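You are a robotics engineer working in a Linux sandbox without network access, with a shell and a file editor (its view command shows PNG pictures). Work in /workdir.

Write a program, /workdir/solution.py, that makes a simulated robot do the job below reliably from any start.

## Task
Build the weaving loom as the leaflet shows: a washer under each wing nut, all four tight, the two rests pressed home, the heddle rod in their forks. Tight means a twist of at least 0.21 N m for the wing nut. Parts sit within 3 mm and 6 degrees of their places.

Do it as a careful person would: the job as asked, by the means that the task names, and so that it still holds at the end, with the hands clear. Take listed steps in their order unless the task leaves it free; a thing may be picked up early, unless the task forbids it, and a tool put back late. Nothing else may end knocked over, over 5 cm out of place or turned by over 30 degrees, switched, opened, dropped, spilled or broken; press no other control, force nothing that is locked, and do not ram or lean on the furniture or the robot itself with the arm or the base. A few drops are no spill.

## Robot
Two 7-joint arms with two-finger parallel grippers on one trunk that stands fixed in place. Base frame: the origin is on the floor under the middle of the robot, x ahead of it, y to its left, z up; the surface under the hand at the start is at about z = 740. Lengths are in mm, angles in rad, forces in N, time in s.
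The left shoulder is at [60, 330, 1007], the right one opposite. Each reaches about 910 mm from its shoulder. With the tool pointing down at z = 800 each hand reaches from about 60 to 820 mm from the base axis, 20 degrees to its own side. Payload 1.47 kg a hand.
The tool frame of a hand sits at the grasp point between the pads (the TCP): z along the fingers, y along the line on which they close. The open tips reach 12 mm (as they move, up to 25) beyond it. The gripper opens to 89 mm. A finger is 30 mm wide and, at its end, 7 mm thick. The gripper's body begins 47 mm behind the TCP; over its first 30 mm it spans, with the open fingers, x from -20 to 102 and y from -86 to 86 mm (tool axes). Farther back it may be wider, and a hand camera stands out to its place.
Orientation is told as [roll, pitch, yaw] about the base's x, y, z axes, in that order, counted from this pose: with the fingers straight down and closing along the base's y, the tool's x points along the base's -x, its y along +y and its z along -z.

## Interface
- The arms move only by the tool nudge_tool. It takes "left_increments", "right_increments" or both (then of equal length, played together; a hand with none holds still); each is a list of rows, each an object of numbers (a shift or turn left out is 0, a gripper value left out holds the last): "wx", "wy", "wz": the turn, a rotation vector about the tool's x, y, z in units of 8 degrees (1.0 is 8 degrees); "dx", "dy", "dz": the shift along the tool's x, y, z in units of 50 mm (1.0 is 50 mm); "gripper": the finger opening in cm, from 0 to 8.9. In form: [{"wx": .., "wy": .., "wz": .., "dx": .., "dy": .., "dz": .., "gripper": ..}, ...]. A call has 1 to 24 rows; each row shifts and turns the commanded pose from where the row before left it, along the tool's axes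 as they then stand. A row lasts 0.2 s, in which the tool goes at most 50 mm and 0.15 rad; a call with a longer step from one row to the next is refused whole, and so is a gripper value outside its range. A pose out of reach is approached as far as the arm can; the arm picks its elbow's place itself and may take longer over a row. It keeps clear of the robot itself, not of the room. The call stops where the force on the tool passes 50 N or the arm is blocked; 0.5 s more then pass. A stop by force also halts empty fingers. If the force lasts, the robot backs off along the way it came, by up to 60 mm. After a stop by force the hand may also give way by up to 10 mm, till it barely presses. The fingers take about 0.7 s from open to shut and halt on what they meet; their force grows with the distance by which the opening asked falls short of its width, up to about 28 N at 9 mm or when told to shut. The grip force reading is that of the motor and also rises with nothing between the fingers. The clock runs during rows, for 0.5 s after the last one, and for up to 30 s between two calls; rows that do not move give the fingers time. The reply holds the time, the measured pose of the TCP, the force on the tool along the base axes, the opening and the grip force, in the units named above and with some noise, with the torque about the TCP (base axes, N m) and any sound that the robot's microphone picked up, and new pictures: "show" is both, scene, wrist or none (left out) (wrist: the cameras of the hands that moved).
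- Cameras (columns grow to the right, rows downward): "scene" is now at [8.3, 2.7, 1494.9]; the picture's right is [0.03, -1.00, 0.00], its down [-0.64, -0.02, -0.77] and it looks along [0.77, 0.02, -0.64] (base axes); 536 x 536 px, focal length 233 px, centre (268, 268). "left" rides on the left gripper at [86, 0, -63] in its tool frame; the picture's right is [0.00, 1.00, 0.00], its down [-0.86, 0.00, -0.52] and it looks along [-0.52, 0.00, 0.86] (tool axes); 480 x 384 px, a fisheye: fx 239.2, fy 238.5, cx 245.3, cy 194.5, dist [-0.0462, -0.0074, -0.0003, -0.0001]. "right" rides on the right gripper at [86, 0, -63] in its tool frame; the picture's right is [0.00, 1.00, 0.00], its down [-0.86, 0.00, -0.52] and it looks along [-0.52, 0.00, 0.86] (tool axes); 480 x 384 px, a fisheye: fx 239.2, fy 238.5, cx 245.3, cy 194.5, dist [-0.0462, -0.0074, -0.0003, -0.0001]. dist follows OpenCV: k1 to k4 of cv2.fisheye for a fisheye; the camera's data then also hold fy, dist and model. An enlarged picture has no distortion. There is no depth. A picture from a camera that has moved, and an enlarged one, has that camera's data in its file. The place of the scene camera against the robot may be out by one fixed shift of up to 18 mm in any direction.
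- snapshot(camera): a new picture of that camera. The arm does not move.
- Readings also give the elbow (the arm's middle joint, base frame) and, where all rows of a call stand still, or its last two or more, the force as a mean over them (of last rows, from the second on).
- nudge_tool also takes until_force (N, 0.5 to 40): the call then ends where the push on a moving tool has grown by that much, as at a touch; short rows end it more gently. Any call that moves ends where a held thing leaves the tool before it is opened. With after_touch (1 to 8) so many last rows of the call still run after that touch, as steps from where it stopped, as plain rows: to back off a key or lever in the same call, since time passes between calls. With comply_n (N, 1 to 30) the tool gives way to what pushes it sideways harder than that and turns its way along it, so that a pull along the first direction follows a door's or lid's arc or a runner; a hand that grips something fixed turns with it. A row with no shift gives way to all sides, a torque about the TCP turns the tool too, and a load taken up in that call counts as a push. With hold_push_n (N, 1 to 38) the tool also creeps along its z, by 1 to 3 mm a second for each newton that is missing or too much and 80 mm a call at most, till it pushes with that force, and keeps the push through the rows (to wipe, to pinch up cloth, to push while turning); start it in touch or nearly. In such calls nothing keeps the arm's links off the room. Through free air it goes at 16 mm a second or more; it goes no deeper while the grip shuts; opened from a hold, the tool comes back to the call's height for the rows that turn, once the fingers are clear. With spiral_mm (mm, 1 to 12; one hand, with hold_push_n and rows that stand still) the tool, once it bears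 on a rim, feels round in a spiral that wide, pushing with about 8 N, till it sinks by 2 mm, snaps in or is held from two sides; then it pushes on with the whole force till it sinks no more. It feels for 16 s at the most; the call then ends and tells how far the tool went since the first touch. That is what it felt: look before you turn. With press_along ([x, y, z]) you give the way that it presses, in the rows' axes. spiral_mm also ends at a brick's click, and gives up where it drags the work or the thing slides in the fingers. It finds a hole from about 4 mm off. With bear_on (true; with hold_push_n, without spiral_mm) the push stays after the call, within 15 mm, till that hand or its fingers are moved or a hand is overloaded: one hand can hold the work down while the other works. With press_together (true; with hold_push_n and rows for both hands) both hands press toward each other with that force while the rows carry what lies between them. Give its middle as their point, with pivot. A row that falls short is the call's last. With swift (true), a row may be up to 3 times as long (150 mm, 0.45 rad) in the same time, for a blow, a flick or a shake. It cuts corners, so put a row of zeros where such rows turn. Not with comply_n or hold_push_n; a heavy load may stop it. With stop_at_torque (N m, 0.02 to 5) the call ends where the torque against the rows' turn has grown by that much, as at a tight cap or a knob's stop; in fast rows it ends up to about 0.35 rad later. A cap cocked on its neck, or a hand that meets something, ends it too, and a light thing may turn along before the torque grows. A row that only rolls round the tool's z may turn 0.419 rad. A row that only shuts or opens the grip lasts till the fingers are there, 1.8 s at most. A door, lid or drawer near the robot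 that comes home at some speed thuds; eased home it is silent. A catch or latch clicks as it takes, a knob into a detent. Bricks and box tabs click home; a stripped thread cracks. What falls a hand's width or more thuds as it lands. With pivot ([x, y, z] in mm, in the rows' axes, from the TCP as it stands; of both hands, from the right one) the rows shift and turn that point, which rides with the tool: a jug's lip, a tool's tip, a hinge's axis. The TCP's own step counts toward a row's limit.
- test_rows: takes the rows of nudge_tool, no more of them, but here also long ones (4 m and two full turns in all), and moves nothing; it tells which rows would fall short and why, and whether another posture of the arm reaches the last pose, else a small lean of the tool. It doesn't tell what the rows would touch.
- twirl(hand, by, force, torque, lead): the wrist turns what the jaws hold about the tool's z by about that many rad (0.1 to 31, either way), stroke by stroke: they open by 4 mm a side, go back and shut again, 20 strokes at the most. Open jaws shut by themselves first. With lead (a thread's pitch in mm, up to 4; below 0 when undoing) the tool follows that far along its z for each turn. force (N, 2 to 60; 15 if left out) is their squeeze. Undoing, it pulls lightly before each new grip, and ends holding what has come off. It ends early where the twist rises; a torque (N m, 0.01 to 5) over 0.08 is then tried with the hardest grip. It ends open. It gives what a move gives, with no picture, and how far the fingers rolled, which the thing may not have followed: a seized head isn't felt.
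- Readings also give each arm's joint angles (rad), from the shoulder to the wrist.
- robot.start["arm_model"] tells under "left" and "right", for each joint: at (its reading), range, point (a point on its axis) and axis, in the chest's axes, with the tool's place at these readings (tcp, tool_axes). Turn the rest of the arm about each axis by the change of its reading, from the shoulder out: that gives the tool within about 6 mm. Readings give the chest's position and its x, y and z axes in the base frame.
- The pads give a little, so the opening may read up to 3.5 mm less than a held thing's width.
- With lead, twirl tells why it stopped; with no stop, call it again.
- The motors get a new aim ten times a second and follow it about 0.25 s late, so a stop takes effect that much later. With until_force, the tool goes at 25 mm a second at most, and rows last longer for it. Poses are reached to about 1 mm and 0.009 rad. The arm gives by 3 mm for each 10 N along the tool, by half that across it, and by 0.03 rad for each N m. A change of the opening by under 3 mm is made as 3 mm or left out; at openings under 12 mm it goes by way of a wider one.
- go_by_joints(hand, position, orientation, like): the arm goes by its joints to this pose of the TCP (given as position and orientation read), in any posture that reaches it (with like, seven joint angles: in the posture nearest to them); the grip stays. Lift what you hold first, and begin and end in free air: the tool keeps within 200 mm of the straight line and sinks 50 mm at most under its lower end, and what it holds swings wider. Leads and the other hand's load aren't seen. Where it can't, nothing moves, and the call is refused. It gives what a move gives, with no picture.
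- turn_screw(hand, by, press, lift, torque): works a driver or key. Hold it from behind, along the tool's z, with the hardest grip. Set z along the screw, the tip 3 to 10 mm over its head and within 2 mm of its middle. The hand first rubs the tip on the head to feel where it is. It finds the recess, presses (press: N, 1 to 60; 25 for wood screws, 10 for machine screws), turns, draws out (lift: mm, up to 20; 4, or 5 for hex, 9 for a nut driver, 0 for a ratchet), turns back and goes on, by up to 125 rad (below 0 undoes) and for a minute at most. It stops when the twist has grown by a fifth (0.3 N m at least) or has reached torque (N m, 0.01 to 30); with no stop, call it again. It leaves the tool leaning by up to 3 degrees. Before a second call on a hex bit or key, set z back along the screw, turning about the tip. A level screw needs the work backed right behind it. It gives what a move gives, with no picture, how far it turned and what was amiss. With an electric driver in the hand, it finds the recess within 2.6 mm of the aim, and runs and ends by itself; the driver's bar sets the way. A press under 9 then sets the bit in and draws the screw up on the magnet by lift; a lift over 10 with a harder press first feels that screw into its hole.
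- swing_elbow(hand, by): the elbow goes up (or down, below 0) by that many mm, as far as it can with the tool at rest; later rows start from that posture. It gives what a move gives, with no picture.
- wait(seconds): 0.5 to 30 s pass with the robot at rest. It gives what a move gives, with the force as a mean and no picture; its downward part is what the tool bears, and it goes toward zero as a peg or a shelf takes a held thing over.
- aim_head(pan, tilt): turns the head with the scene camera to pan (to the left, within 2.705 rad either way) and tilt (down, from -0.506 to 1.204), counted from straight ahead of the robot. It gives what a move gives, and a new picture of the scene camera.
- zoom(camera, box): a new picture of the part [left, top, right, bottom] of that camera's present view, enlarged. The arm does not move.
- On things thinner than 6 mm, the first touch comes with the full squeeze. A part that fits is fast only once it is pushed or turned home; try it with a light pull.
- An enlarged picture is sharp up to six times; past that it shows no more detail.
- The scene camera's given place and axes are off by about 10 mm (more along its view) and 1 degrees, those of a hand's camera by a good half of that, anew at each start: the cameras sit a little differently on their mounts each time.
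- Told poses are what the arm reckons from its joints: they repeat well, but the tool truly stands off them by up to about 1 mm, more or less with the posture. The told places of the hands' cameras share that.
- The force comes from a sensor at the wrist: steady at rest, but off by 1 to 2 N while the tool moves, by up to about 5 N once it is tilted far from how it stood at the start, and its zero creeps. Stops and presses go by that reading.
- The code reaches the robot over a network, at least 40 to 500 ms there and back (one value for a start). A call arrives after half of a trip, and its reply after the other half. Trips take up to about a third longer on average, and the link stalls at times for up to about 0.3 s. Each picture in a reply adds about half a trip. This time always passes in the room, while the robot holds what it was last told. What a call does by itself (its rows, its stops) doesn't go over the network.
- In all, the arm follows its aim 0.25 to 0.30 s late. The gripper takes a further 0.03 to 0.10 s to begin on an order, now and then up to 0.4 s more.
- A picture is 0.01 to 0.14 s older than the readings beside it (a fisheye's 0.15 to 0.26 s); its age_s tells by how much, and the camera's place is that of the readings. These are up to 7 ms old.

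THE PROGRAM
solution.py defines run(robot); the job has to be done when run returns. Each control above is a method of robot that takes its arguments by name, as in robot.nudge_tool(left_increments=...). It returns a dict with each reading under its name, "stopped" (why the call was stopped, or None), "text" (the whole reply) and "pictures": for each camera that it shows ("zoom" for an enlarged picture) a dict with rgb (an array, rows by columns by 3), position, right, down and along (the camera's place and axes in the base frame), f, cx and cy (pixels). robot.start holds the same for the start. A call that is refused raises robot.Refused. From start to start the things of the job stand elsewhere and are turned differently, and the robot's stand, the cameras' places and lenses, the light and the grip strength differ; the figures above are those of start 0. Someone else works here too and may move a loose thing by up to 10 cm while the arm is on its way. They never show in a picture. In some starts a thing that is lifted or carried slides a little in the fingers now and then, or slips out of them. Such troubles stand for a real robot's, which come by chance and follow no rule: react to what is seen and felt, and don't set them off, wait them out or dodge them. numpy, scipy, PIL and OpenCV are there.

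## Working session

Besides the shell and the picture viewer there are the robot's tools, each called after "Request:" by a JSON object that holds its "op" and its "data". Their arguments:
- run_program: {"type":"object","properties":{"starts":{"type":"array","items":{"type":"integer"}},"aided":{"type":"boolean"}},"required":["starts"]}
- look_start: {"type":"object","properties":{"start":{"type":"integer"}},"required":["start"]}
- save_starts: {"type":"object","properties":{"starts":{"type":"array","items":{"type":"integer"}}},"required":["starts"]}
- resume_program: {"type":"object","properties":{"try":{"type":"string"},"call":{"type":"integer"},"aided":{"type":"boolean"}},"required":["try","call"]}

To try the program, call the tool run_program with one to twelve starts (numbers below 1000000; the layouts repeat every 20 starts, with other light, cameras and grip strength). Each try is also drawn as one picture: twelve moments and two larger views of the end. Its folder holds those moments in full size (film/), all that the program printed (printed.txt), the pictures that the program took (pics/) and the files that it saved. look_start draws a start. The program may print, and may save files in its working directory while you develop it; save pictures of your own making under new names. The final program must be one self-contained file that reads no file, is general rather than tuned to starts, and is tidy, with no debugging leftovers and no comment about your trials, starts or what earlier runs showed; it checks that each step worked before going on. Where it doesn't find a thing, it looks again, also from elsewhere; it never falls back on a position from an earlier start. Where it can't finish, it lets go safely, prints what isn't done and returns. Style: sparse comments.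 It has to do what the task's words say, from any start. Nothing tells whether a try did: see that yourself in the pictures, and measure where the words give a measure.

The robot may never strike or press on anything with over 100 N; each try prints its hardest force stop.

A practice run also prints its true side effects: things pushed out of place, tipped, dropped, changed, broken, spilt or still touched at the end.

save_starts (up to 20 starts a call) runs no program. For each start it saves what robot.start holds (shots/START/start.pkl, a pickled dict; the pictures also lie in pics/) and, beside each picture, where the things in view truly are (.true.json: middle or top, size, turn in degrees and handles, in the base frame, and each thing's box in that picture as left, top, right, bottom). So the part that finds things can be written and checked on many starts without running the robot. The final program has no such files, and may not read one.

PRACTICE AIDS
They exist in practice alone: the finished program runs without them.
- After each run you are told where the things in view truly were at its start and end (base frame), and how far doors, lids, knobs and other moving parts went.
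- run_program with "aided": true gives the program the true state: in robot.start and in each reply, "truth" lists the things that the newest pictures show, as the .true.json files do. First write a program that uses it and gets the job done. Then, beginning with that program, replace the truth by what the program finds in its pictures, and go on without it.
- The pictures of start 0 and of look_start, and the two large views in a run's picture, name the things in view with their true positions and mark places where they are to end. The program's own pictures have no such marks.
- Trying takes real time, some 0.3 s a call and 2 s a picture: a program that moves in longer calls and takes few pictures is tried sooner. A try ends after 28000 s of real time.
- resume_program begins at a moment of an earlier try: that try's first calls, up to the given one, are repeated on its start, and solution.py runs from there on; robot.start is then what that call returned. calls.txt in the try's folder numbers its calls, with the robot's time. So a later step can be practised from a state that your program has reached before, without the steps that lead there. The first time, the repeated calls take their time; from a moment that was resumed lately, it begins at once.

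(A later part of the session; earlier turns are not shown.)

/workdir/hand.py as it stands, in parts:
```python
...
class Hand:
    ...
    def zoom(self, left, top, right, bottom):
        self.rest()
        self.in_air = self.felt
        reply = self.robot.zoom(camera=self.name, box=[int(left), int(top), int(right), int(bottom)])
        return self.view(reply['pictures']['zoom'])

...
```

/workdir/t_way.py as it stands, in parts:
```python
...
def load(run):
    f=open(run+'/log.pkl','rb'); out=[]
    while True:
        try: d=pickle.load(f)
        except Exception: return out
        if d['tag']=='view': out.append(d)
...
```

```bash
cd /workdir; cat plan.py; cat hand.py | sed -n 95,330p
```

```text
from hand import *
from collections import Counter, namedtuple
from itertools import islice, product

PAD_HALF, PAD_INSET = 14.5, 1.4
INSIDE_EDGE, INSIDE_CORNER = 1.3, 3.2
Carry = namedtuple('Carry', 'cost thing hand grip tool opening grasp goal release')


def both(*values):
    return (0.0,) + tuple(s * v for v in values for s in (1, -1))


def either_way(T):
    return [(0.0, T), (0.0, T @ HALF)]


def frames(R, places):
    T = np.tile(frame(R), (len(places), 1, 1))
    T[:, :3, 3] = places
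    return T


def distance(boxes, P):
    """The least distance, along an axis, of these points from these boxes."""
    return min([np.maximum(b[:, 0] - P, P - b[:, 1]).max(1).min() for b in boxes]) if len(P) else np.inf


class Grip:
    """A way to hold a kind: the pads close along axis on an anchor, which lies one of these margins inside them."""

    def __init__(self, axis, width, anchors, margins, pitches=(0.0,), rolls=(0.0,), floor=1.5, cost=0.0, slack=14, aside=None):
        self.axis, self.width, self.floor, self.slack = axis, width, floor, slack
        self.anchors = np.array(anchors, float)
        self.turns = [(turn([0, p, 0]), turn([r, 0, 0]), cost + 1.6 * abs(p) + 8 * abs(r)) for p, r in product(pitches, rolls)]
        seats = np.array([(x, m) for m in margins for x in aside or both(7.0, PAD_HALF - m)])
        self.seats = np.c_[seats[:, 0], np.zeros(len(seats)), tip_depth(width) - PAD_INSET - seats[:, 1]]
        self.seat_costs = 2 * (1 - seats[:, 1] / margins[0]) ** 2 + 0.6 * (seats[:, 0] / 12) ** 4
        tips = np.vstack([p[p[:, 2] > 0] for p in finger_parts(width)[:2]])
        tips = np.vstack([tips[np.abs(tips[:, 1]) > width / 2 + 3], box(range(-9, 10, 3), both(width / 2 + 4)[1:], [tip_depth(width)]),
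                          box((-PAD_HALF, PAD_HALF), both(width / 2 + 1.7)[1:], [tip_depth(width) - 2.5])])
        body = np.vstack([box(*b) for b in hand_boxes(width + slack)[:4]])
        self.lows = np.vstack([tips, body])
        self.heights = np.r_[np.full(len(tips), floor), np.full(len(body), 5.0)]

    def poses(self, T):
        """Costs, tool poses, and those poses square to the thing, as it sits once the pads have closed."""
        anchors = apply(T, self.anchors)[:, None]
        costs = (np.linalg.norm(self.anchors - self.anchors[0], axis=1)[:, None] / 40 + self.seat_costs).ravel()
        for sign, (pitch, roll, cost) in product((1, -1), self.turns):
            y = sign * T[:3, :3] @ self.axis
            z = unit(y[2] * y - UP)
            square = np.stack([np.cross(y, z), y, z], 1) @ pitch
            if abs(y[2]) < 0.7 and abs((square @ roll)[2, 1]) < 0.6:
                yield (costs + cost,) + tuple(frames(R, (anchors - self.seats @ R.T).reshape(-1, 3)) for R in (square @ roll, square))


def bar_grip(width, height, margins):
    return Grip(Y, width, [(x, 0, height) for x in both(25, 50, 70)], margins, both(0.15, 0.3, 0.45), both(0.1, 0.2, 0.3))


LEANS = both(0.15, 0.3, 0.45, 0.6, 0.75, 0.9, 1.05, 1.17)
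NUT_WINGS = Grip(Y, 2.5, [(0, 0, 14.5)], [3.8])
NUT_ENDS = Grip(UP, nut.size[2], [nut.middle], [5, 3.5, 2.5], both(0.2), both(0.15, 0.3, 0.45), floor=0.3)
OVER_EDGE = Grip(Y, 16, [(0, 0, 0.8)], [3.0], aside=(21.0,), slack=16)
GRIPS = {
    rail: [bar_grip(32, 10, [5.5, 3, 1])],
    beam: [bar_grip(30, 8, [4.5, 2, 0.5])],
    rod: [bar_grip(22, 0, [6.5, 4.5, 3])],
    washer: [Grip(Y, 18.06, [(0, 0, 0.8)], [3.0, 2.3], both(0.12, 0.25, 0.38, 0.5))],
    nut: [Grip(X, 31.8, [(0, 0, NUT_TIP)], [4, 3, 2.5, 2.1, 1.7], LEANS, both(0.1, 0.2), floor=-0.2, slack=9)],
    rest: [Grip(X, 40, [(0, 0, z) for z in (24, 16, 31)], [7, 5, 4, 3], LEANS, both(0.15), floor=0.8),
           Grip(Y, 16, [(0, 0, 17)], [7, 4], LEANS, cost=0.3),
           Grip(UP, 50, [(0, 0, 13)], [5, 3], both(0.2), cost=3.0)],
}
LYING = {nut: turn([np.radians(116), 0, 0]), rest: turn([np.pi / 2, 0, 0])}


class Planner:
    def __init__(self, bench, hands):
        self.bench, self.hands = bench, hands
        self.failed = []

    def clear_of_room(self, grip, tools):
        clear = (tools[:, 2, 2] < -0.22) & ((tools[:, 2, :3] @ grip.lows.T - grip.heights).min(1) + tools[:, 2, 3] >= TABLE_Z - 9 * (grip is OVER_EDGE))
        P = grip.lows @ tools[clear, :3, :3].transpose(0, 2, 1) + tools[clear, None, :3, 3]
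        clear[clear] = ((P[..., 2] - self.bench.ground(P, 1.5) >= grip.heights) & (P[..., 0] < self.bench.wall)).all(1)
        return clear

    def crowding(self, grip, tool, own, others):
        """A cost for how little room the hand has there, and the opening that suits it; None if it has no room."""
        back = inv(tool)
        own, others = apply(back, own), apply(back, others)
        others = others[(np.abs(others - [35, 0, -50]) < [80, 90, 110]).all(1)]
        for slack, cost in ((grip.slack, 0.0), (8, 0.3), (5.5, 1.0)):
            boxes = hand_boxes(grip.width + slack)
            fingers = boxes[[5, 6, 8, 9]]
            fingers[0, 1, 0], fingers[2, 1, 1] = grip.width / 2, -grip.width / 2
            fingers[[0, 2], 2, 1] = tip_depth(grip.width)
            near = min(distance(fingers, others), distance(boxes[[0, 1, 2, 3, 4, 7, 10]], np.vstack([own, others])) - 3)
            if near > (3.0 if slack > 6 else 0.8):
                return cost + 0.3 * max(3 - near, 0), grip.width + slack
        return None

    def strain(self, hand, tool, load=None):
        """A cost for how hard the pose is on the arm; None if it is out of reach or the arm would touch something."""
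        cramped = tool[0, 3] < 315 and tool[2, 2] < -0.85
        q = hand.arm.posture(tool, -40 * cramped) if hand.arm.slack(tool) > 7 else None
        if q is None:
            return None
        centres, radii = hand.arm.balls(q)
        centres += tool[:3, 3] - hand.arm.forward(q)[0][:3, 3]
        room = min((centres[:, 2] - radii - self.bench.ground(centres, 40)).min(), (self.bench.wall - centres[:, 0] - radii).min())
        low = centres[:, 2] - radii < SWING_Z
        if low.any():
            room = min([room] + [(t.gap(centres[low]) - radii[low]).min() for t in self.bench.things if t is not load]
                       + [(600 + centres[low, 1] - self.bench.board[1, 3] - radii[low]).min()])
        if room < 12:
            return None
        tried = sum(h is hand and angle_of(T[:3, :3].T @ tool[:3, :3]) < 0.2 and np.linalg.norm((T - tool)[:3, 3]) < 15 for h, T in self.failed)
        return (max(25 - hand.arm.slack(tool), 0) / 25 + max(abs(q[6]) - 2.4, 0) + max(30 - room, 0) / 30
                + 1.5 * ramp(-q[5], 0.4, 0.8) + 0.05 * np.abs(q - LIKED).sum() + 1.2 * tried + cramped)

    def surroundings(self, thing, place):
        rim = apply(self.bench.board, RIM) if self.bench.ground(place) < BOARD_Z else np.zeros((1, 3))
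        return np.vstack([t.points for t in self.bench.near(place, 260, [thing])] + [rim])

    def carries(self, thing, T, goals, grips, hands=None, limit=np.inf):
        """The cheapest way to take the thing at T and bring it to one of the (cost, pose) goals with one grip."""
        picks = []
        for grip in grips if goals else ():
            for costs, tools, squares in grip.poses(T):
                picks += [(costs[k], grip, tools[k], squares[k]) for k in np.flatnonzero(self.clear_of_room(grip, tools))]
        points = thing.kind.points[::3]
        others = self.surroundings(thing, T[:3, 3])
        goal_costs, poses = np.array([g[0] for g in goals]), np.array([g[1] for g in goals])
        around, best = {}, None
        for cost, grip, tool, square in sorted(picks, key=lambda p: p[0]):
            if cost + goal_costs.min() >= limit - 0.5:
                break
            ends = poses @ inv(T) @ square
            end_costs = goal_costs + 0.5 * np.arccos(np.clip(-ends[:, 2, 2], -1, 1))
            ks = np.flatnonzero(self.clear_of_room(grip, ends) & (cost + end_costs < limit))
            room = self.crowding(grip, tool, apply(T, points), others) if len(ks) else None
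            for hand in (hands or self.hands) if room else ():
                near = ks[hand.arm.slack(ends[ks]) > 7]
                strain = self.strain(hand, tool) if len(near) else None
                if strain is None:
                    continue
                there = inv(hand.aim) @ tool
                so_far = cost + room[0] + strain + 0.5 * (angle_of(there[:3, :3]) > 0.3 or np.linalg.norm(there[:3, 3]) > 120)
                for k in near[np.argsort(end_costs[near])]:
                    if so_far + end_costs[k] >= limit - 0.2:
                        break
                    strain = self.strain(hand, ends[k], thing)
                    if strain is not None and so_far + end_costs[k] + strain < limit:
                        if k not in around:
                            around[k] = self.surroundings(thing, poses[k][:3, 3])
                        release = self.crowding(grip, ends[k], apply(poses[k], points), around[k])
                        total = so_far + end_costs[k] + strain + release[0] if release else np.inf
                        if total < limit:
                            best, limit = Carry(total, thing, hand, grip, tool, room[1], inv(square) @ T, poses[k], release[1]), total
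        return best

    def laid(self, kind, R, place):
        """The pose with these axes that has the middle over the place and the lowest point on the ground."""
        T = frame(R, np.r_[place[:2], 0] - R @ kind.middle)
        return lifted(T, self.bench.ground(place) - apply(T, kind.shape.V)[:, 2].min())

    def free_places(self, count, thing=None):
        """Bare places on the table before the board, the handiest first."""
        long = thing is not None and thing.kind.radius > 60
        places = apply(self.bench.board, grid([-235, -275, -315, -355], np.arange(-400, 401, 50.0), 0).reshape(-1, 3))
        reach = np.linspace(-1, 1, 15)[:, None] * Y * (thing.kind.radius if long else 30)
        others = [t for t in self.bench.things if t is not thing or not long]
        handy = [440, thing.middle[1] if long else 0]
        free = []
        for p in sorted(places, key=lambda p: np.linalg.norm(p[:2] - handy)):
            if (len(free) < count and p[0] > 310 and all(np.linalg.norm(p - other) > 70 for other in free)
                    and min(t.gap(p + reach).min() for t in others) > (45 if long else 60)):
                free.append(p)
        return free

    def resting_poses(self, thing, count):
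        """Poses on bare places in which the thing lies steadily."""
        if thing.kind is washer:
            places = [apply(self.bench.board, [x, STRIP_Y, STRIP_H]) for x in np.arange(-120, 61, 30.0)]
            return [frame(self.bench.board[:3, :3], p) for p in places
                    if np.linalg.norm(thing.middle - p) > 20 and all(t.gap(p)[0] > 18 for t in self.bench.all(washer) if t is not thing)]
        if thing.kind in LYING:
            turns = [rz(a) @ LYING[thing.kind] for a in np.arange(8) * np.pi / 4]
        else:
            turns = [rz(np.pi / 2)]
        return [self.laid(thing.kind, R, p) for p in self.free_places(count, thing) for R in turns]

    def resting_goals(self, thing):
        return [goal for T in self.resting_poses(thing, 3) for goal in either_way(T)]

    def level_goals(self):
        """Poses on a bare place in which a wing nut lies on its side."""
        return [(0.0, self.laid(nut, rz(yaw) @ turn([s * np.pi / 2, 0, 0]), p)) for p in self.free_places(2)
                for yaw in np.arange(8) * np.pi / 4 for s in (1, -1)]

    def upright_goals(self):
        """Poses on a bare place from which a wing nut that is let go comes to stand on its foot."""
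        return [(2 * tilt ** 2, self.laid(nut, rz(yaw) @ turn([tilt, 0, 0]), p)) for p in self.free_places(5)
                for yaw in np.arange(12) * np.pi / 6 for tilt in both(0.3, 0.45, 0.56, 0.65, 0.72)]

    def cheapest(self, things, goals_of, grips, limit=np.inf):
        best = None
        for thing in things:
            best = self.carries(thing, thing.T, goals_of(thing), grips, limit=best.cost if best else limit) or best
        return best

    def first_carry(self, things, goals, grips):
        """A carry of one of the things to a goal, else to a place from which one is possible; and whether it is the former."""
        def stops(thing):
            found = []
            for T in self.resting_poses(thing, 3):
                onward = self.carries(thing, T, goals, grips, limit=7) if len(found) < 12 else None
                found += [(onward.cost + 1.5, T @ way) for way in (np.eye(4), HALF)] if onward else []
            return found

        direct = self.cheapest(things, lambda thing: goals, grips, 9)
        if direct and direct.cost < 5.5:
            return direct, True
        stop = self.cheapest(things, stops, GRIPS[things[0].kind], direct.cost if direct else 14)
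        return (stop, False) if stop else (direct, True)

    def has_room(self, thing, T):
        """Whether the hand could come straight down around the thing at T."""
        grip, own, others = GRIPS[thing.kind][0], apply(T, thing.kind.points[::3]), self.surroundings(thing, T[:3, 3])
        return any(self.crowding(grip, tool, own, others) for _, tools, _ in islice(grip.poses(T), 1)
                   for tool in tools[self.clear_of_room(grip, tools)])

    def slides(self, thing):
        """Cost, direction and length of the slides that would bring the thing into the open."""
        points, others = thing.points[::3], self.bench.near(thing.middle, 110, [thing])
        on_table = self.bench.ground(thing.middle) < BOARD_Z

        def outside(P):
            return (np.abs(apply(inv(self.bench.board), P)[:, :2]) - [180, 440]).max(1)

        def gap(P):
            return min([t.gap(P).min() for t in others] + [outside(P).min() if on_table else 25, 25])

        for yaw, length in product(np.arange(16) * np.pi / 8, (20, 40, 60)):
            d = rz(yaw) @ X
            gaps, after = [gap(points + s * d) for s in np.linspace(0, length, 7)], points + length * d
            settled = outside(after).min() > 20 or not on_table and outside(after).max() < -5
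            if min(gaps) > min(gaps[0], 1) - 1.5 and after[:, 0].max() < self.bench.wall - 40 and settled:
                ends = (self.laid(thing.kind, rz(a) @ thing.T[:3, :3], thing.middle + length * d) for a in both(0.5))
                yield length / (80 if on_table else 40) + d[0] * length / 60 - gaps[-1] / 10 - 1.5 * sum(self.has_room(thing, T) for T in ends), d, length

    def push(self, things):
        """The best stroke by which the shut fingers push a thing: its cost, thing, hand, first touch, direction and length."""
        boxes, sole, best = hand_boxes(0), box((-16, 16), (-7, 7), (0,)), None
        slides = [(*slide, thing) for thing in things for slide in self.slides(thing)]
        for (cost, d, length, thing), quarter, aside in product(sorted(slides, key=lambda s: s[0]), range(4), both(5, 10)):
            cost += abs(aside) / (20, 10)[quarter % 2 == 0] + 0.3 * (quarter % 2 == 0)
< truncated lines 261-297 >
... self.bench.things if t is not thing])[:, :2])
        cells = grid(np.arange(-170, 171, 5.0), np.arange(-430, 431, 5.0), 24)
        tools, P = frames(pointing(0), apply(board, cells.reshape(-1, 3))), apply(board, cells)[..., :2]
        gaps, inset = others.query(P)[0], ([180, 440] - np.abs(cells[..., :2])).min(-1)
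        usable = (gaps > 18) & (np.max([hand.arm.slack(tools) for hand in self.hands], 0).reshape(gaps.shape) > 12)
        toll, far = np.where(usable, 5 + 10 * (24 - gaps).clip(0) + (30 - inset).clip(0), 1e6), np.full(gaps.shape, 1e6)
        far[0, [0, -1]] = 1e6 * (gaps[0, [0, -1]] < 30)
        for _ in range(300):
            far = np.minimum(far, cv2.erode(far, np.ones((3, 3), np.uint8)) + toll)
        now = far.flat[np.linalg.norm(P - here[:2], axis=-1).argmin()]
        room, ways = min(others.query(here[:2])[0] - 1, 19), []
        for end, left in zip(P[::4, ::4].reshape(-1, 2), far[::4, ::4].ravel()):
            length = np.linalg.norm(end - here[:2])
            if 8 < length < 220 and left < now - 8 and others.query(np.linspace(here[:2], end, 60))[0].min() > room:
                ways.append(((left + length / 4) / 60, unit([*(end - here[:2]), 0]), length))
        return sorted(ways, key=lambda way: way[0])[:40]

    def drags_to_edge(self, thing):
        """Cost, direction and length of the first drags that lead a flat washer to overhang the edge of what it lies on."""
        def free(start, d, first, last, half):
            lane = np.vstack([grid(np.arange(first, last, 4.0), np.linspace(-half, half, 7), z).reshape(-1, 3) for z in (2, 28)])
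            return not self.bench.solid(start + lane @ heading(d).T, [thing]).any()

        def borne(start, d):
            return steps[self.bench.solid(start - 2.5 * UP + steps[:, None] * d, [thing]).argmin()]

        steps = np.r_[np.arange(0, 30, 0.2), np.arange(30, 1200, 3)]
        ways = [heading(self.bench.bearer(thing).T[:3, 0]) @ rz(k * np.pi / 4) @ X for k in range(8)]
        for e, first in [(X, 0)] + list(product(ways, (25, 60, 110, 180))):
            start = thing.middle + first * e
            if first and (start[0] < 340 or 0 < borne(thing.middle, e) < first + 8 or not free(thing.middle, e, 8, first + 18, 10)):
                continue
            for d in ways[::2]:
                edge = borne(start, d)
                pinch = frame(pointing(np.arctan2(-d[1], -d[0])), start + (edge + 18) * d + 21 * UP)
                if (edge and free(start, d, 8, edge, 10 if first else 8) and free(start, d, edge - 5, edge + 40, 30)
                        and any(self.strain(hand, pinch) is not None for hand in self.hands)):
                    length = edge - INSIDE_EDGE if edge < 22 else min(edge - 12, 200)
                    yield ((first + edge) / 100 + 1, e, first) if first else (edge / 100, d, length)

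    def drag(self, thing, ways):
        """The best of these drags under the shut finger tips: its hand, first pose, direction and length."""
        best, least = None, np.inf
        seats = [(0, 0), (8, 0), (-8, 0), (0, 6.5), (0, -6.5)]
        for (cost, d, length), quarter, seat in product(sorted(ways, key=lambda way: way[0]), (2, 0, 1, 3), seats):
            cost += 0.5 * any(seat) + 0.2 * (quarter % 2)
            R = pointing(np.arctan2(d[1], d[0]) + quarter * np.pi / 2)
            tool = frame(R, thing.middle + R @ [*seat, -WASHER_H / 2 - tip_depth(0)])
            for strain, hand in self.strokes(thing, tool, d, length, thing.middle[2] + 1) if cost < least - 0.1 else ():
                if cost + strain / 4 < least:
                    best, least = (hand, tool, d, length), cost + strain / 4
        return best
        self.load, self.grasp = None, None
        self.in_air, self.snaps = self.felt, 0

    def reading(self, what):
        return np.array(self.state[f'{self.name}_{what}'], float)

    @property
    def pose(self):
        return frame(Rot.from_euler('xyz', self.reading('orientation')).as_matrix() @ DOWN, self.reading('position'))

    @property
    def opening(self):
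        return float(self.reading('gripper_width'))

    @property
    def joints(self):
        return self.reading('joint angles')

    @property
    def felt(self):
        """The force on the tool, and the twist against a screw's tightening."""
        return np.r_[self.reading('wrist_force'), self.reading('ft_torque')[2]]

    @property
    def borne(self):
        return self.felt - self.in_air

    @property
    def winding(self):
        """The last joint's angle, counted so that it falls as a screw is tightened."""
        return -self.joints[6] * np.sign(self.arm.axis[6] @ self.arm.tool[:3, 2])

    def call(self, control, **args):
        """Tells why the move ended early, if it did."""
        try:
            reply = getattr(self.robot, control)(**args)
        except self.robot.Refused as refusal:
            self.aim = self.pose
            raise Refusal(str(refusal))
        self.state.update(reply)
        off = inv(self.aim) @ self.pose
        give = np.linalg.norm(self.reading('wrist_force'))
        if reply['stopped'] or np.linalg.norm(off[:3, 3]) > 2.5 + 0.4 * give or angle_of(off[:3, :3]) > 0.025 + 0.002 * give:
            self.aim = self.pose
        self.rested = False
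        self.snaps += 'snap' in reply['text'].partition('heard')[2]
        if self.load:
            self.load.T = self.pose @ self.grasp
            if 'left the tool' in (reply['stopped'] or ''):
                name, self.load = self.load.kind.name, None
                raise Lost(f'a {name} has slipped out of the hand')
        return reply['stopped'] or ('the arm leant on something' if 'leant on' in reply['text'] else None)

    def way(self, start, goal, step):
        """Poses along a straight line, turning evenly."""
        spin = Rot.from_matrix(goal[:3, :3] @ start[:3, :3].T).as_rotvec()
        shift = goal[:3, 3] - start[:3, 3]
        n = int(np.ceil(max(np.linalg.norm(shift) / step, np.linalg.norm(spin) / 0.14, 1e-3)))
        return [frame(turn(spin * s) @ start[:3, :3], start[:3, 3] + shift * s) for s in np.arange(1, n + 1) / n]

    def follow(self, poses, pause=0, openings=None, **how):
        """Plays the poses, then that many still rows, with openings by row; tells why the hand stopped, if it did."""
        poses = poses + poses[-1:] * pause
        for first in range(0, len(poses), 24):
            rows = []
            for i, T in enumerate(poses[first:first + 24], first):
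                d = inv(self.aim) @ T
                values = np.r_[d[:3, 3] / 50, Rot.from_matrix(d[:3, :3]).as_rotvec() / np.radians(8)].round(6)
                rows.append({k: float(v) for k, v in zip(('dx', 'dy', 'dz', 'wx', 'wy', 'wz'), values) if v})
                if i in (openings or {}):
                    rows[-1]['gripper'] = float(np.clip(openings[i], 0, 89)) / 10
                rows[-1] = rows[-1] or {'dz': 0.0}
                self.aim = T
            stopped = self.call('nudge_tool', **{f'{self.name}_increments': rows}, **how)
            if stopped:
                return stopped
        self.rested = pause > 1
        return None

    def move(self, *goals, step=40.0, **how):
        poses = [self.aim]
        for goal in goals:
            poses += self.way(poses[-1], goal, step)
        return self.follow(poses[1:], **how)

    def shift(self, by, **how):
        return self.move(shifted(self.aim, by), **how)

    def rolled(self, angle, step=0.41, about=(0, 0, 0)):
        """The poses of a turn about the tool's own axis, or one beside it."""
        n, centre = int(np.ceil(abs(angle) / step + 1e-6)), frame(p=about)
        return [self.aim @ centre @ frame(rz(angle * s)) @ inv(centre) for s in np.arange(1, n + 1) / n]

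    def wound(self, angle, step=0.41):
        return self.rolled(self.winding - angle, step)

    def settle(self, goal, within=0.35, lever=30.0):
        """Works off what the joints leave short of the pose."""
        for _ in range(4):
            off = goal[:3, :3] @ self.pose[:3, :3].T
            miss = goal[:3, 3] - self.pose[:3, 3]
            if max(np.linalg.norm(miss[:2]), abs(miss[2]) / 2, lever * angle_of(off)) < within:
                break
            self.move(frame(off @ self.aim[:3, :3], self.aim[:3, 3] + miss), pause=1)

    @property
    def give(self):
        """How far the tool yields to each newton."""
        arm = (self.pose[:3, 3] - self.arm.shoulder) * [1, 1, 0] / 640
        return np.diag([0.3, 0.3, 0.72 * arm @ arm]) + 0.27 * (np.outer(arm, UP) + np.outer(UP, arm))

    def rub(self, push, by):
        """Presses straight down with that force while it shifts so far or till it is stopped, and then eases off."""
        strokes, sunk = int(np.linalg.norm(by) / 30) + 1, np.zeros(3)
        for stroke in [0] * 3 + [by / strokes] * strokes:
            shift = self.give @ UP * np.clip(self.borne[2] - push, -push, push)
            sunk += shift
            if self.move(shifted(self.aim, shift), shifted(self.aim, shift + stroke), step=5, pause=1, until_force=20):
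                return
        self.shift(-sunk, step=3)
        self.aim = self.pose

    def wring(self, push, rolls):
        """Presses straight down with that force while it turns by these angles, and then eases off."""
        give, sunk = self.give, np.zeros(3)
        for roll in chain((0, 0), rolls):
            miss = self.borne[:3] - push * UP
            shift = give @ miss / max(1, np.abs(miss).max() / 14)
            self.insist(self.move(shifted(self.aim, shift) @ frame(rz(roll)), step=4, pause=1))
            sunk += shift
        twist = self.borne[3]
        self.move(shifted(self.aim, -sunk) @ frame(rz(-0.06 * twist)), step=5)
        self.aim = self.pose
        return twist

    def grip(self, opening):
        stopped = self.follow([self.aim], openings={0: opening})
        self.rested = True
        return stopped

    def rest(self):
        if not self.rested:
            self.follow([self.aim])
            self.rested = True

    def above(self, T, height):
        """The pose so much higher, drawn in as far as the arm's reach asks."""
        T = lifted(T, height)
        while self.arm.slack(T) < 6:
            T = shifted(T, 2 * unit((self.arm.shoulder - T[:3, 3]) * [1, 1, 0.2]))
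        return T

    def outline(self):
        """The corners of the hand and its load, in tool axes."""
        corners = [box(*b) for b in hand_boxes(self.opening)]
        return np.vstack(corners + ([apply(self.grasp, self.load.kind.shape.V)] if self.load else []))

    def route(self, a, b, wall, depth=3):
        """Postures by which the joints go from a to b in nearly straight legs, high enough and short of the wall."""
        outline, path, low, far = self.outline(), [], [], []
        for q in np.linspace(a, b, 13):
            T, (centres, radii) = self.arm.forward(q)[0], self.arm.balls(q)
            swept = apply(T, outline)
            path.append(T)
            low.append(SWING_Z - min(swept[:, 2].min(), (centres[:, 2] - radii).min()))
            far.append(max(swept[:, 0].max(), (centres[:, 0] + radii).max()) - wall + 15)
        line = np.array(path)[:, :3, 3] - path[0][:3, 3]
        stray = np.linalg.norm(line - np.linspace(0, line[-1], 13), axis=1).max()
        if depth == 0 or (stray < 140 and max(low) < max(low[0], low[-1], 10) + 8 and max(far) < max(far[0], far[-1], -2) + 2
                          and line[:, 2].min() > min(line[-1, 2], 0) - 30):
            return [b]
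        middle = self.arm.solve(self.above(shifted(path[6], -max(max(far) + 10, 0) * X), max(max(low), 0)), (a + b) / 2)
        middle = (a + b) / 2 if middle is None else middle
        return self.route(a, middle, wall, depth - 1) + self.route(middle, b, wall, depth - 1)

    def swing(self, posture, wall):
        for q in self.route(self.joints, posture, wall):
            self.aim = T = self.arm.forward(q)[0]
            try:
                stopped = self.call('go_by_joints', hand=self.name, position=T[:3, 3].tolist(), like=q.tolist(),
                                    orientation=Rot.from_matrix(T[:3, :3] @ DOWN).as_euler('xyz').tolist())
            except Refusal:
                stopped = self.move(T, step=25, pause=1)
                if np.linalg.norm((self.pose - T)[:3, 3]) > 15 or angle_of(T[:3, :3].T @ self.pose[:3, :3]) > 0.1:
                    raise
            self.aim = self.pose
            self.insist(stopped)

    def travel(self, goal, wall=np.inf, opening=None):
        """Goes up, over by the joints, and down to the pose, keeping on this side of the wall."""
        like = next((q for q in (self.arm.posture(goal, ease) for ease in (0, -40)) if q is not None), None)
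        if like is None:
            raise Trouble(f'the {self.name} hand cannot reach {goal[:3, 3].round()}')
        off = inv(self.aim) @ goal
        if np.linalg.norm(off[:3, 3]) > 50 or angle_of(off[:3, :3]) > 0.35 or np.abs(like - self.joints).max() > 0.5:
            start, end = (self.above(T, max(SWING_Z - apply(T, self.outline())[:, 2].min(), 0)) for T in (self.aim, goal))
            if start[2, 3] > self.aim[2, 3] + 5:
                self.insist(self.move(start, step=30))
            exact = self.arm.solve(end, like)
            like = like if exact is None else exact
            try:
                self.swing(like, wall)
            except Refusal:
                self.insist(self.move(self.above(self.aim, 60)))
                self.swing(self.arm.posture(frame(pointing(0), [450, 300 * self.side, 960])), wall)
                self.swing(like, wall)
        self.insist(self.move(goal, step=30, pause=2, openings=None if opening is None else {0: opening}))

    def insist(self, stopped):
        if stopped:
            raise Trouble(f'the {self.name} hand was stopped: {stopped}')

    def view(self, picture):
        view = View(picture, self.fix, self.cast)
        view.tool = view.told @ inv(self.mount)
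        body = [box(*b) for b in hand_boxes(self.opening)[[0, 2, 7, 10]]]
        view.hidden_by = [(Shape(finger_parts(self.opening) + body), view.tool)]
        view.margin = 0.3 if self.opening < 5 else 1.5
        return view

    def zoom(self, left, top, right, bottom):
        self.rest()
        self.in_air = self.felt
        reply = self.robot.zoom(camera=self.name, box=[int(left), int(top), int(right), int(bottom)])
        return self.view(reply['pictures']['zoom'])

    def look(self, points, margin=8.0):
        """An enlarged picture that holds these points with a margin in mm."""
        self.rest()
        self.lens.T = self.pose @ self.mount @ self.fix
        points = np.reshape(points, (-1, 3))
        uv = self.lens.project(points)
        half = np.clip(np.ptp(uv, axis=0).max() / 2 + margin * self.lens.scale(points.mean(0)), 36, 150)
        centre = np.clip((uv.min(0) + uv.max(0)) / 2, half, self.lens.size - half)
        return self.zoom(*(centre - half), *(centre + half))
```

```bash
cd /workdir; cat > tmp/pick.py <<'E'
import sys,glob,cv2,numpy as np,os
T=[]
for spec in sys.argv[2:]:
    d,ns=spec.split(':'); a,b=map(int,ns.split('-'))
    F=sorted(glob.glob(f'runs/{d}/pics/*zoom.png'),key=lambda f:int(os.path.basename(f).split('_')[0]))
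    R=[]
    for f in [f for f in F if a<=int(os.path.basename(f).split('_')[0])<=b][:6]:
        im=cv2.resize(cv2.imread(f),(300,300)); cv2.putText(im,d[-3:]+' '+os.path.basename(f)[:-9],(3,18),0,0.6,(0,0,255),2); R.append(im)
    while len(R)<6: R.append(np.zeros((300,300,3),np.uint8))
    T.append(np.hstack(R))
cv2.imwrite(sys.argv[1],np.vstack(T))
E
python3 tmp/pick.py tmp/a.png 034_start285:310-338 034_start298:322-353 034_start282:247-279 034_start290:332-360; sed -n 285,322p runs/034_start285/calls.txt | tr '\n' ';'; echo; sed -n 312,336p runs/034_start298/calls.txt | tr '\n' ';'; echo;  sed -n 238,265p runs/034_start282/calls.txt | tr '\n' ';'; sed -n 20,100p parts.py | cut -c1-170
```

```text
285 416.7 s zoom;286 418.0 s zoom;287 420.9 s nudge_tool;288 422.5 s nudge_tool;289 425.7 s nudge_tool;290 427.1 s nudge_tool;291 430.3 s nudge_tool;292 432.3 s nudge_tool;293 433.5 s nudge_tool;294 435.5 s nudge_tool;295 435.8 s zoom;296 437.1 s nudge_tool;297 438.8 s go_by_joints;298 440.4 s go_by_joints;299 441.9 s nudge_tool;300 444.7 s go_by_joints;301 446.9 s nudge_tool;302 448.3 s nudge_tool;303 448.7 s zoom;304 451.2 s nudge_tool;305 451.5 s zoom;306 453.8 s nudge_tool;307 454.1 s zoom;308 456.7 s nudge_tool;309 457.0 s zoom;310 462.8 s go_by_joints;311 464.2 s nudge_tool;312 466.8 s go_by_joints;313 469.0 s nudge_tool;314 469.3 s zoom;315 471.0 s nudge_tool;316 471.4 s zoom;317 475.4 s go_by_joints;318 476.9 s nudge_tool;319 477.2 s zoom;320 479.0 s nudge_tool;321 479.3 s zoom;322 483.6 s go_by_joints;
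312 443.2 s nudge_tool;313 444.4 s nudge_tool;314 445.6 s nudge_tool;315 447.1 s go_by_joints;316 448.9 s go_by_joints;317 450.2 s nudge_tool;318 452.8 s go_by_joints;319 454.1 s nudge_tool;320 454.4 s zoom;321 454.8 s zoom;322 455.1 s zoom;323 455.7 s zoom;324 456.0 s zoom;325 456.4 s zoom;326 456.8 s zoom;327 457.2 s zoom;328 457.5 s zoom;329 460.2 s go_by_joints;330 461.5 s nudge_tool;331 465.3 s go_by_joints;332 466.7 s nudge_tool;333 467.0 s zoom;334 467.3 s zoom;335 467.7 s zoom;336 468.1 s zoom;
238 371.6 s nudge_tool;239 373.7 s nudge_tool;240 374.1 s zoom;241 375.4 s nudge_tool;242 376.6 s nudge_tool;243 378.6 s go_by_joints;244 380.1 s nudge_tool;245 380.5 s zoom;246 381.1 s zoom;247 381.7 s zoom;248 382.3 s zoom;249 382.9 s zoom;250 383.5 s zoom;251 384.0 s zoom;252 384.6 s zoom;253 385.2 s zoom;254 388.0 s go_by_joints;255 389.5 s nudge_tool;256 392.8 s go_by_joints;257 394.4 s nudge_tool;258 394.8 s zoom;259 395.3 s zoom;260 396.0 s zoom;261 396.6 s zoom;262 397.2 s zoom;263 397.8 s zoom;264 398.4 s zoom;265 399.0 s zoom;

def finger_shape(opening):
    return Shape(finger_parts(opening), tint=dark, only=lambda P, outline: outline & (P[:, 2] > tip_depth(opening) - 32))


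def hand_boxes(opening):
    """Boxes (x, y and z ranges, tool axes) that hold the hand."""
    half, tip = opening / 2, tip_depth(opening)
    boxes = [((-21, 38), (-48, 48), (-75, -47)), ((-38, 38), (-48, 48), (-150, -75)),
             ((-20, 20), (-46 - 0.45 * opening, 46 + 0.45 * opening), (-80, -42)),
             ((70, 104), (-17, 17), (-88, -47)), ((20, 86), (-8, 8), (-110, -62))]
    for s in (1, -1):
        for x, y, z in ((16, (half, half + 7), (tip - 39, tip)), (8, (half + 7, half + 14), (tip - 39, tip - 8)),
                        (16, (half, half + 24), (-50, tip - 38))):
            boxes.append(((-x, x), tuple(sorted(s * np.array(y))), z))
    return np.array(boxes, float)


BOARD = Shape([box((-180, 180), (-440, 440), (-9, 0))], tint=lambda c: -warm(c))
RIM = np.array([p for z in (0, -5) for s in (1, -1) for p in
                [(x, 440 * s, z) for x in range(-180, 181, 4)] + [(180 * s, y, z) for y in range(-440, 441, 4)]], float)
STRIP_Y, STRIP_H = -245.0, 8.0
HOLDER_HOLES = np.array([(x + s, -385.0, 14) for x in (-105, 5) for s in (-12, 12)])
FIXTURES = Shape([box((x - 26, x + 26), (-399, -371), (0, 14)) for x in (-105, 5)]
                 + [box((-145, 85), (STRIP_Y - 4.75, STRIP_Y + 4.75), (0, STRIP_H))],
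                 [(ring(3.6, z, x, y), UP) for x, y, z in HOLDER_HOLES], warm)

STUD_X, HOLE_X, PEG_X = 118.0, 92.0, 12.0
RAIL_H, BEAM_H, REST_H, STUD_TOP, WASHER_H = 20.0, 16.0, 38.0, 48.0, 1.6
ALONG_X = frame(turn([0, np.pi / 2, 0]))
WING = np.array([(5.2, 0.9), (12.1, 5.2), (15.9, 12.2), (14.5, 17.4), (9.9, 16.9), (5.0, 7.5)])
PRONG = np.array([(5.5, 22), (20, 22), (20, 38), (10, 38), (5.5, 33)])
NUT_TIP = 12.2

STUD = Shape([lathe([(3, RAIL_H - STUD_TOP), (3, -1), (2, 0)], n=20)], only=lambda P, outline: outline)
RAIL = Shape([box((-140, 140), (-16, 16), (0, RAIL_H))] + [STUD.V + [x, 0, STUD_TOP] for x in (-STUD_X, STUD_X)],
             [(ring(3.1, RAIL_H - 0.9, x), UP) for x in (-PEG_X, PEG_X)], warm)
BEAM = Shape([box((-110, 110), (-15, 15), (0, BEAM_H)), box((-55, 55), (-5.5, 5.5), (BEAM_H, 24))],
             [(ring(3.5, BEAM_H, x), UP) for x in (-HOLE_X, HOLE_X)], warm,
             lambda P, outline: (P[:, 2] < BEAM_H + 0.1) & ((np.abs(P[:, 0]) > 60) | (np.abs(P[:, 1]) > 10)))
WASHER = Shape([lathe([(9.03, 0), (9.03, WASHER_H)], n=24)], [(ring(3.33, WASHER_H, n=24), UP)],
               only=lambda P, outline: P[:, 2] > WASHER_H - 0.1)
NUT = Shape([lathe([(7.2, 0), (6.05, 8)], n=28), prism(WING, 1.25), prism(WING * [-1, 1], 1.25)],
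            [(ring(4.2, 0, n=24), -UP)], tint=warm)
REST = Shape([box((-20, 20), (-8, 8), (0, 23)), prism(PRONG, 8), prism(PRONG * [-1, 1], 8)]
             + [lathe([(2.2, -12), (2.9, -11), (2.9, 0)], x, n=16) for x in (-PEG_X, PEG_X)], tint=warm,
             only=lambda P, outline: outline | (np.abs(P[:, 2] - 22.5) > 0.6) | (np.abs(P[:, 0]) < 5.5))
ROD = Shape([apply(ALONG_X, lathe([(r - 0.8, -h), (r, 0.8 - h), (r, h - 0.8), (r - 0.8, h)], n=24))
             for r, h in ((11, 82), (5, 107))], tint=warm)


def ramp(x, low, high):
    return np.clip((x - low) / (high - low), 0, 1)


def brass(h):
    return ramp(h[..., 1] - h[..., 0], 0.2, 0.42)


def light_wood(h):
    return ramp(h.sum(-1), 0.45, 0.65) * ramp(h[..., 1] - h[..., 0], 0, 0.06) * (1 - brass(h))


def dark_wood(h):
    return ramp(h[..., 0], 0.21, 0.32) * ramp(h[..., 0] - h[..., 1], -0.07, -0.01)


class Kind:
    def __init__(self, name, shape, colour, count, spacing):
        self.name, self.shape, self.colour, self.count = name, shape, colour, count
        self.points = shape.surface(spacing)
        self.size = np.ptp(shape.V, axis=0)
        self.middle = shape.V.min(0) + self.size / 2
        self.radius = np.linalg.norm(shape.V - self.middle, axis=1).max()


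rail = Kind('rail', RAIL, light_wood, 2, 4.5)
beam = Kind('beam', BEAM, dark_wood, 2, 4.5)
rod = Kind('heddle rod', ROD, dark_wood, 1, 4.0)
washer = Kind('washer', WASHER, None, 4, 2.5)
```

View /workdir/tmp/a.png

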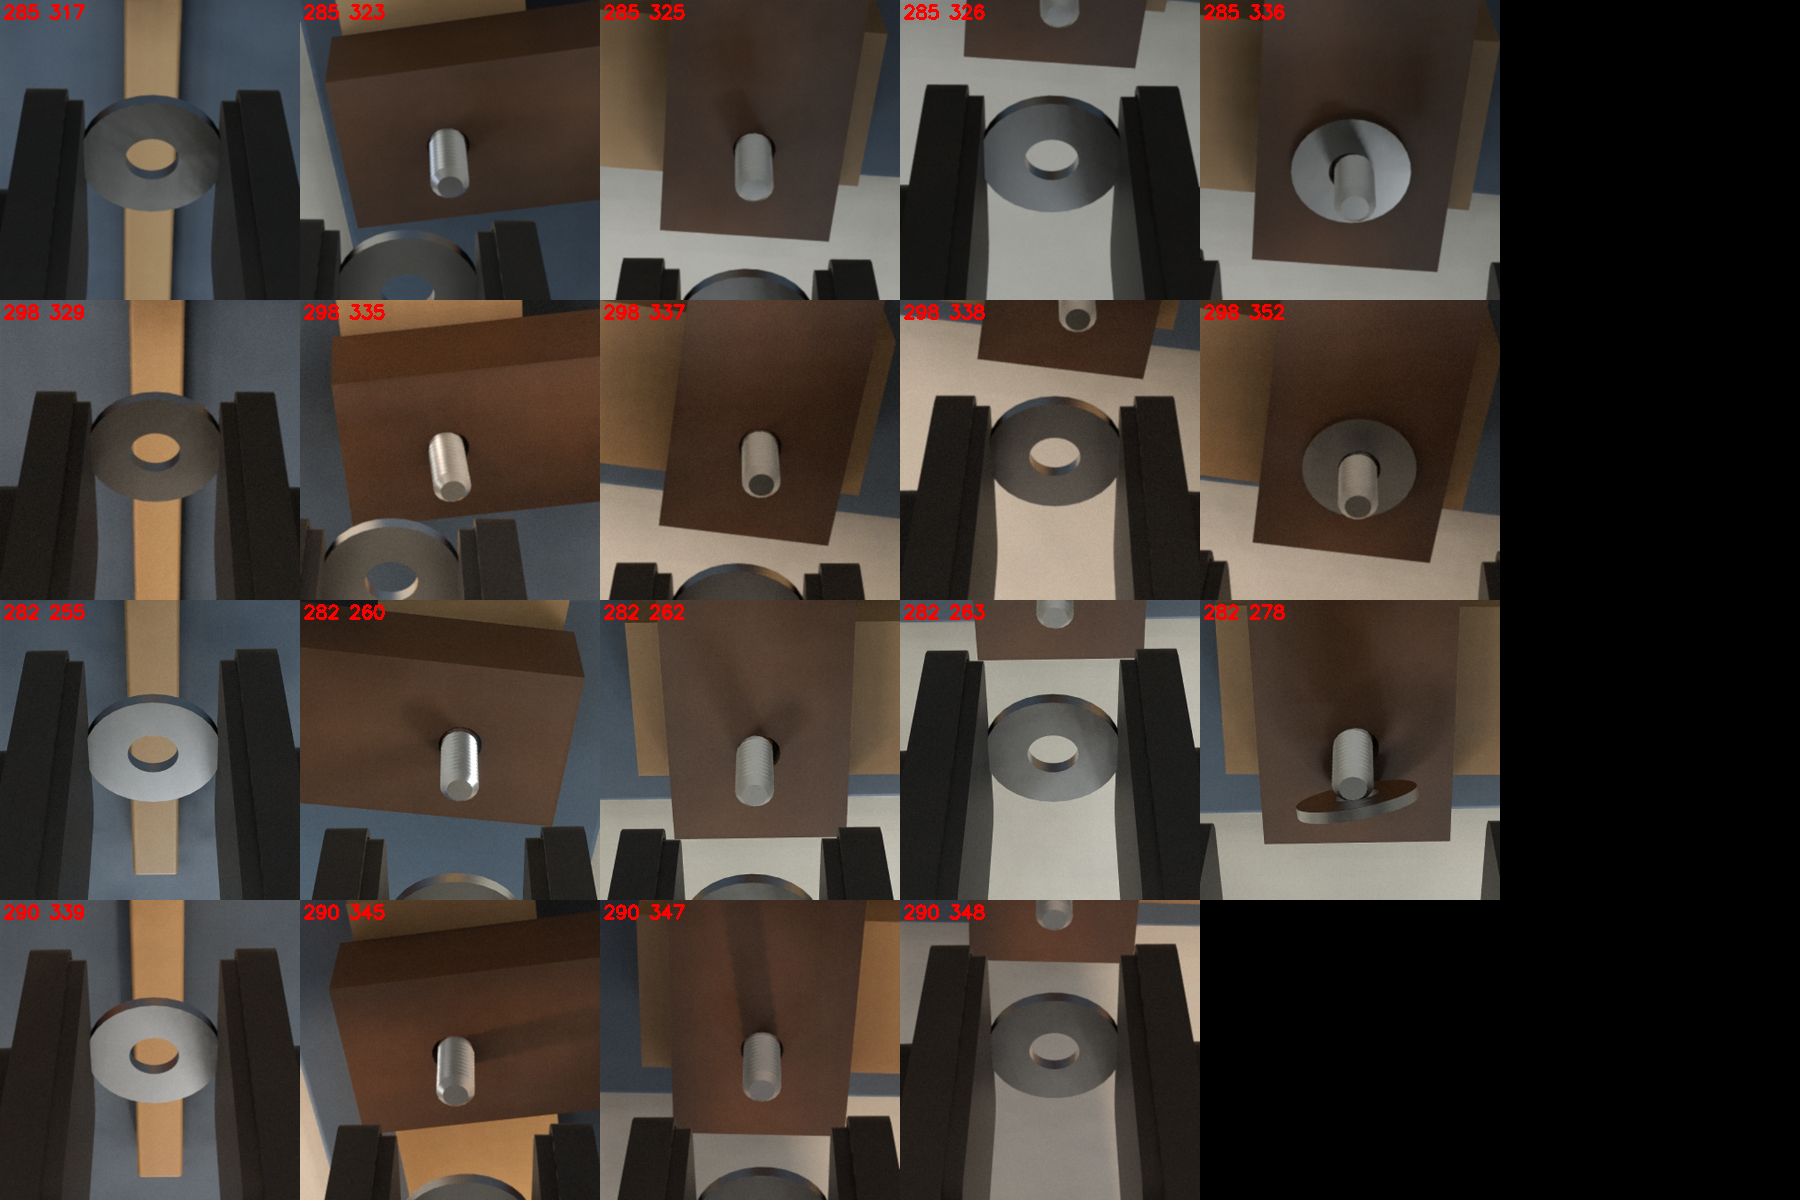

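```bash
cd /workdir; cat > tmp/stud.py <<'E'
import sys,glob,json,os,cv2,numpy as np
rows=[]
for spec in sys.argv[2:]:
    d,x,y,lo,hi=spec.split(':'); P=np.array([float(x),float(y),787.])
    F=sorted(glob.glob(f'runs/034_start{d}/pics/*zoom.json'),key=lambda f:int(os.path.basename(f).split('_')[0])); R=[]
    for f in F:
        j=json.load(open(f)); n=int(os.path.basename(f).split('_')[0])
        if not int(lo)<=n<=int(hi): continue
        q=np.array([j['right'],j['down'],j['along']])@(P-j['position'])
        if q[2]<20 or np.linalg.norm(q)>260: continue
        u,v=j['cx']+j['f']*q[0]/q[2],j['cy']+j['f']*q[1]/q[2]
        im=cv2.imread(f[:-4]+'png'); h,w=im.shape[:2]
        if 30<u<w-30 and 30<v<h-30:
            im=cv2.resize(im,(200,200)); cv2.putText(im,f'{d} {n}',(3,16),0,0.5,(0,0,255),2); R.append(im)
    R=R[:16]
    while len(R)%8: R.append(np.zeros((200,200,3),np.uint8))
    rows+=[np.hstack(R[i:i+8]) for i in range(0,len(R),8)]
cv2.imwrite(sys.argv[1],np.vstack(rows))
E
python3 tmp/stud.py tmp/a.png 285:713:72:240:620 298:535:125:330:760 292:483:-7:250:640; awk '{print $1,$2,$4}' runs/034_start285/calls.txt | sed -n 345,520p | awk '{printf "%s:%s%s ", $1,$2,substr($3,1,1)}'
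```

```text
345:523.2g 346:524.5g 347:526.1g 348:528.0n 349:528.3z 350:530.5n 351:532.4n 352:533.6n 353:535.8n 354:536.1z 355:537.8n 356:539.2g 357:540.6g 358:542.2g 359:544.3g 360:545.7n 361:549.4g 362:551.0n 363:551.2z 364:553.8n 365:555.0n 366:556.2n 367:557.4n 368:558.6n 369:561.5n 370:562.7n 371:564.9n 372:565.2z 373:567.2n 374:569.7g 375:571.1n 376:572.5n 377:572.9z 378:575.0n 379:575.3z 380:576.1z 381:578.9n 382:580.1n 383:581.3n 384:582.5n 385:583.8n 386:585.0n 387:588.2n 388:590.2n 389:593.4n 390:595.1n 391:597.9n 392:600.0n 393:605.7n 394:609.8n 395:611.7n 396:615.0n 397:619.0n 398:621.0n 399:624.2n 400:628.4n 401:630.4n 402:633.5n 403:637.1n 404:639.1n 405:641.8n 406:645.6n 407:647.6n 408:650.3n 409:653.7n 410:655.8n 411:658.5n 412:662.5n 413:664.4n 414:667.0n 415:671.5n 416:673.4n 417:676.0n 418:680.1n 419:682.1n 420:689.0n 421:693.1n 422:695.1n 423:701.5n 424:705.6n 425:707.5n 426:715.3n 427:716.8n 428:718.2n 429:720.3n 430:721.3n 431:723.0g 432:724.5n 433:725.8n 434:726.2z 435:728.9n 436:729.2z 437:731.5n 438:731.8z 439:734.4n 440:734.7z 441:740.1g 442:741.5n 443:741.8z 444:742.2z 445:744.0n 446:745.2n 447:746.4n 448:747.6n 449:748.9n 450:751.7n 451:752.9n 452:753.2z 453:753.6z 454:755.9n 455:757.1n 456:758.4n 457:759.7n 458:761.9n 459:763.2n 460:765.6g 461:767.0n 462:768.4n 463:768.8z 464:771.3n 465:771.6z 466:773.9n 467:774.1z 468:776.7n 469:777.1z 470:781.1n 471:783.2g 472:784.6n 473:784.9z 474:785.3z 475:785.8z 476:786.3z 477:786.7z 478:787.1z 479:787.6z 480:788.0z 481:788.5z 482:791.1g 483:792.5n 484:795.7g 485:797.1n 486:797.4z 487:797.8z 488:798.2z 489:798.7z 490:799.1z 491:799.5z 492:800.0z 493:800.5z 494:800.9z 495:808.2g 496:809.6n 497:812.5g 498:814.7n 499:816.1n 500:816.3z 501:818.9n 502:819.2z 503:821.5n 504:821.7z 505:824.3n 506:824.6z 507:840.3g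 508:841.7n 509:842.0z 510:842.4z 511:844.1n 512:845.5n 513:846.7n 514:849.5n 515:850.7n 516:851.0z 517:851.4z 518:855.2n 519:856.5n 520:857.7n 
```

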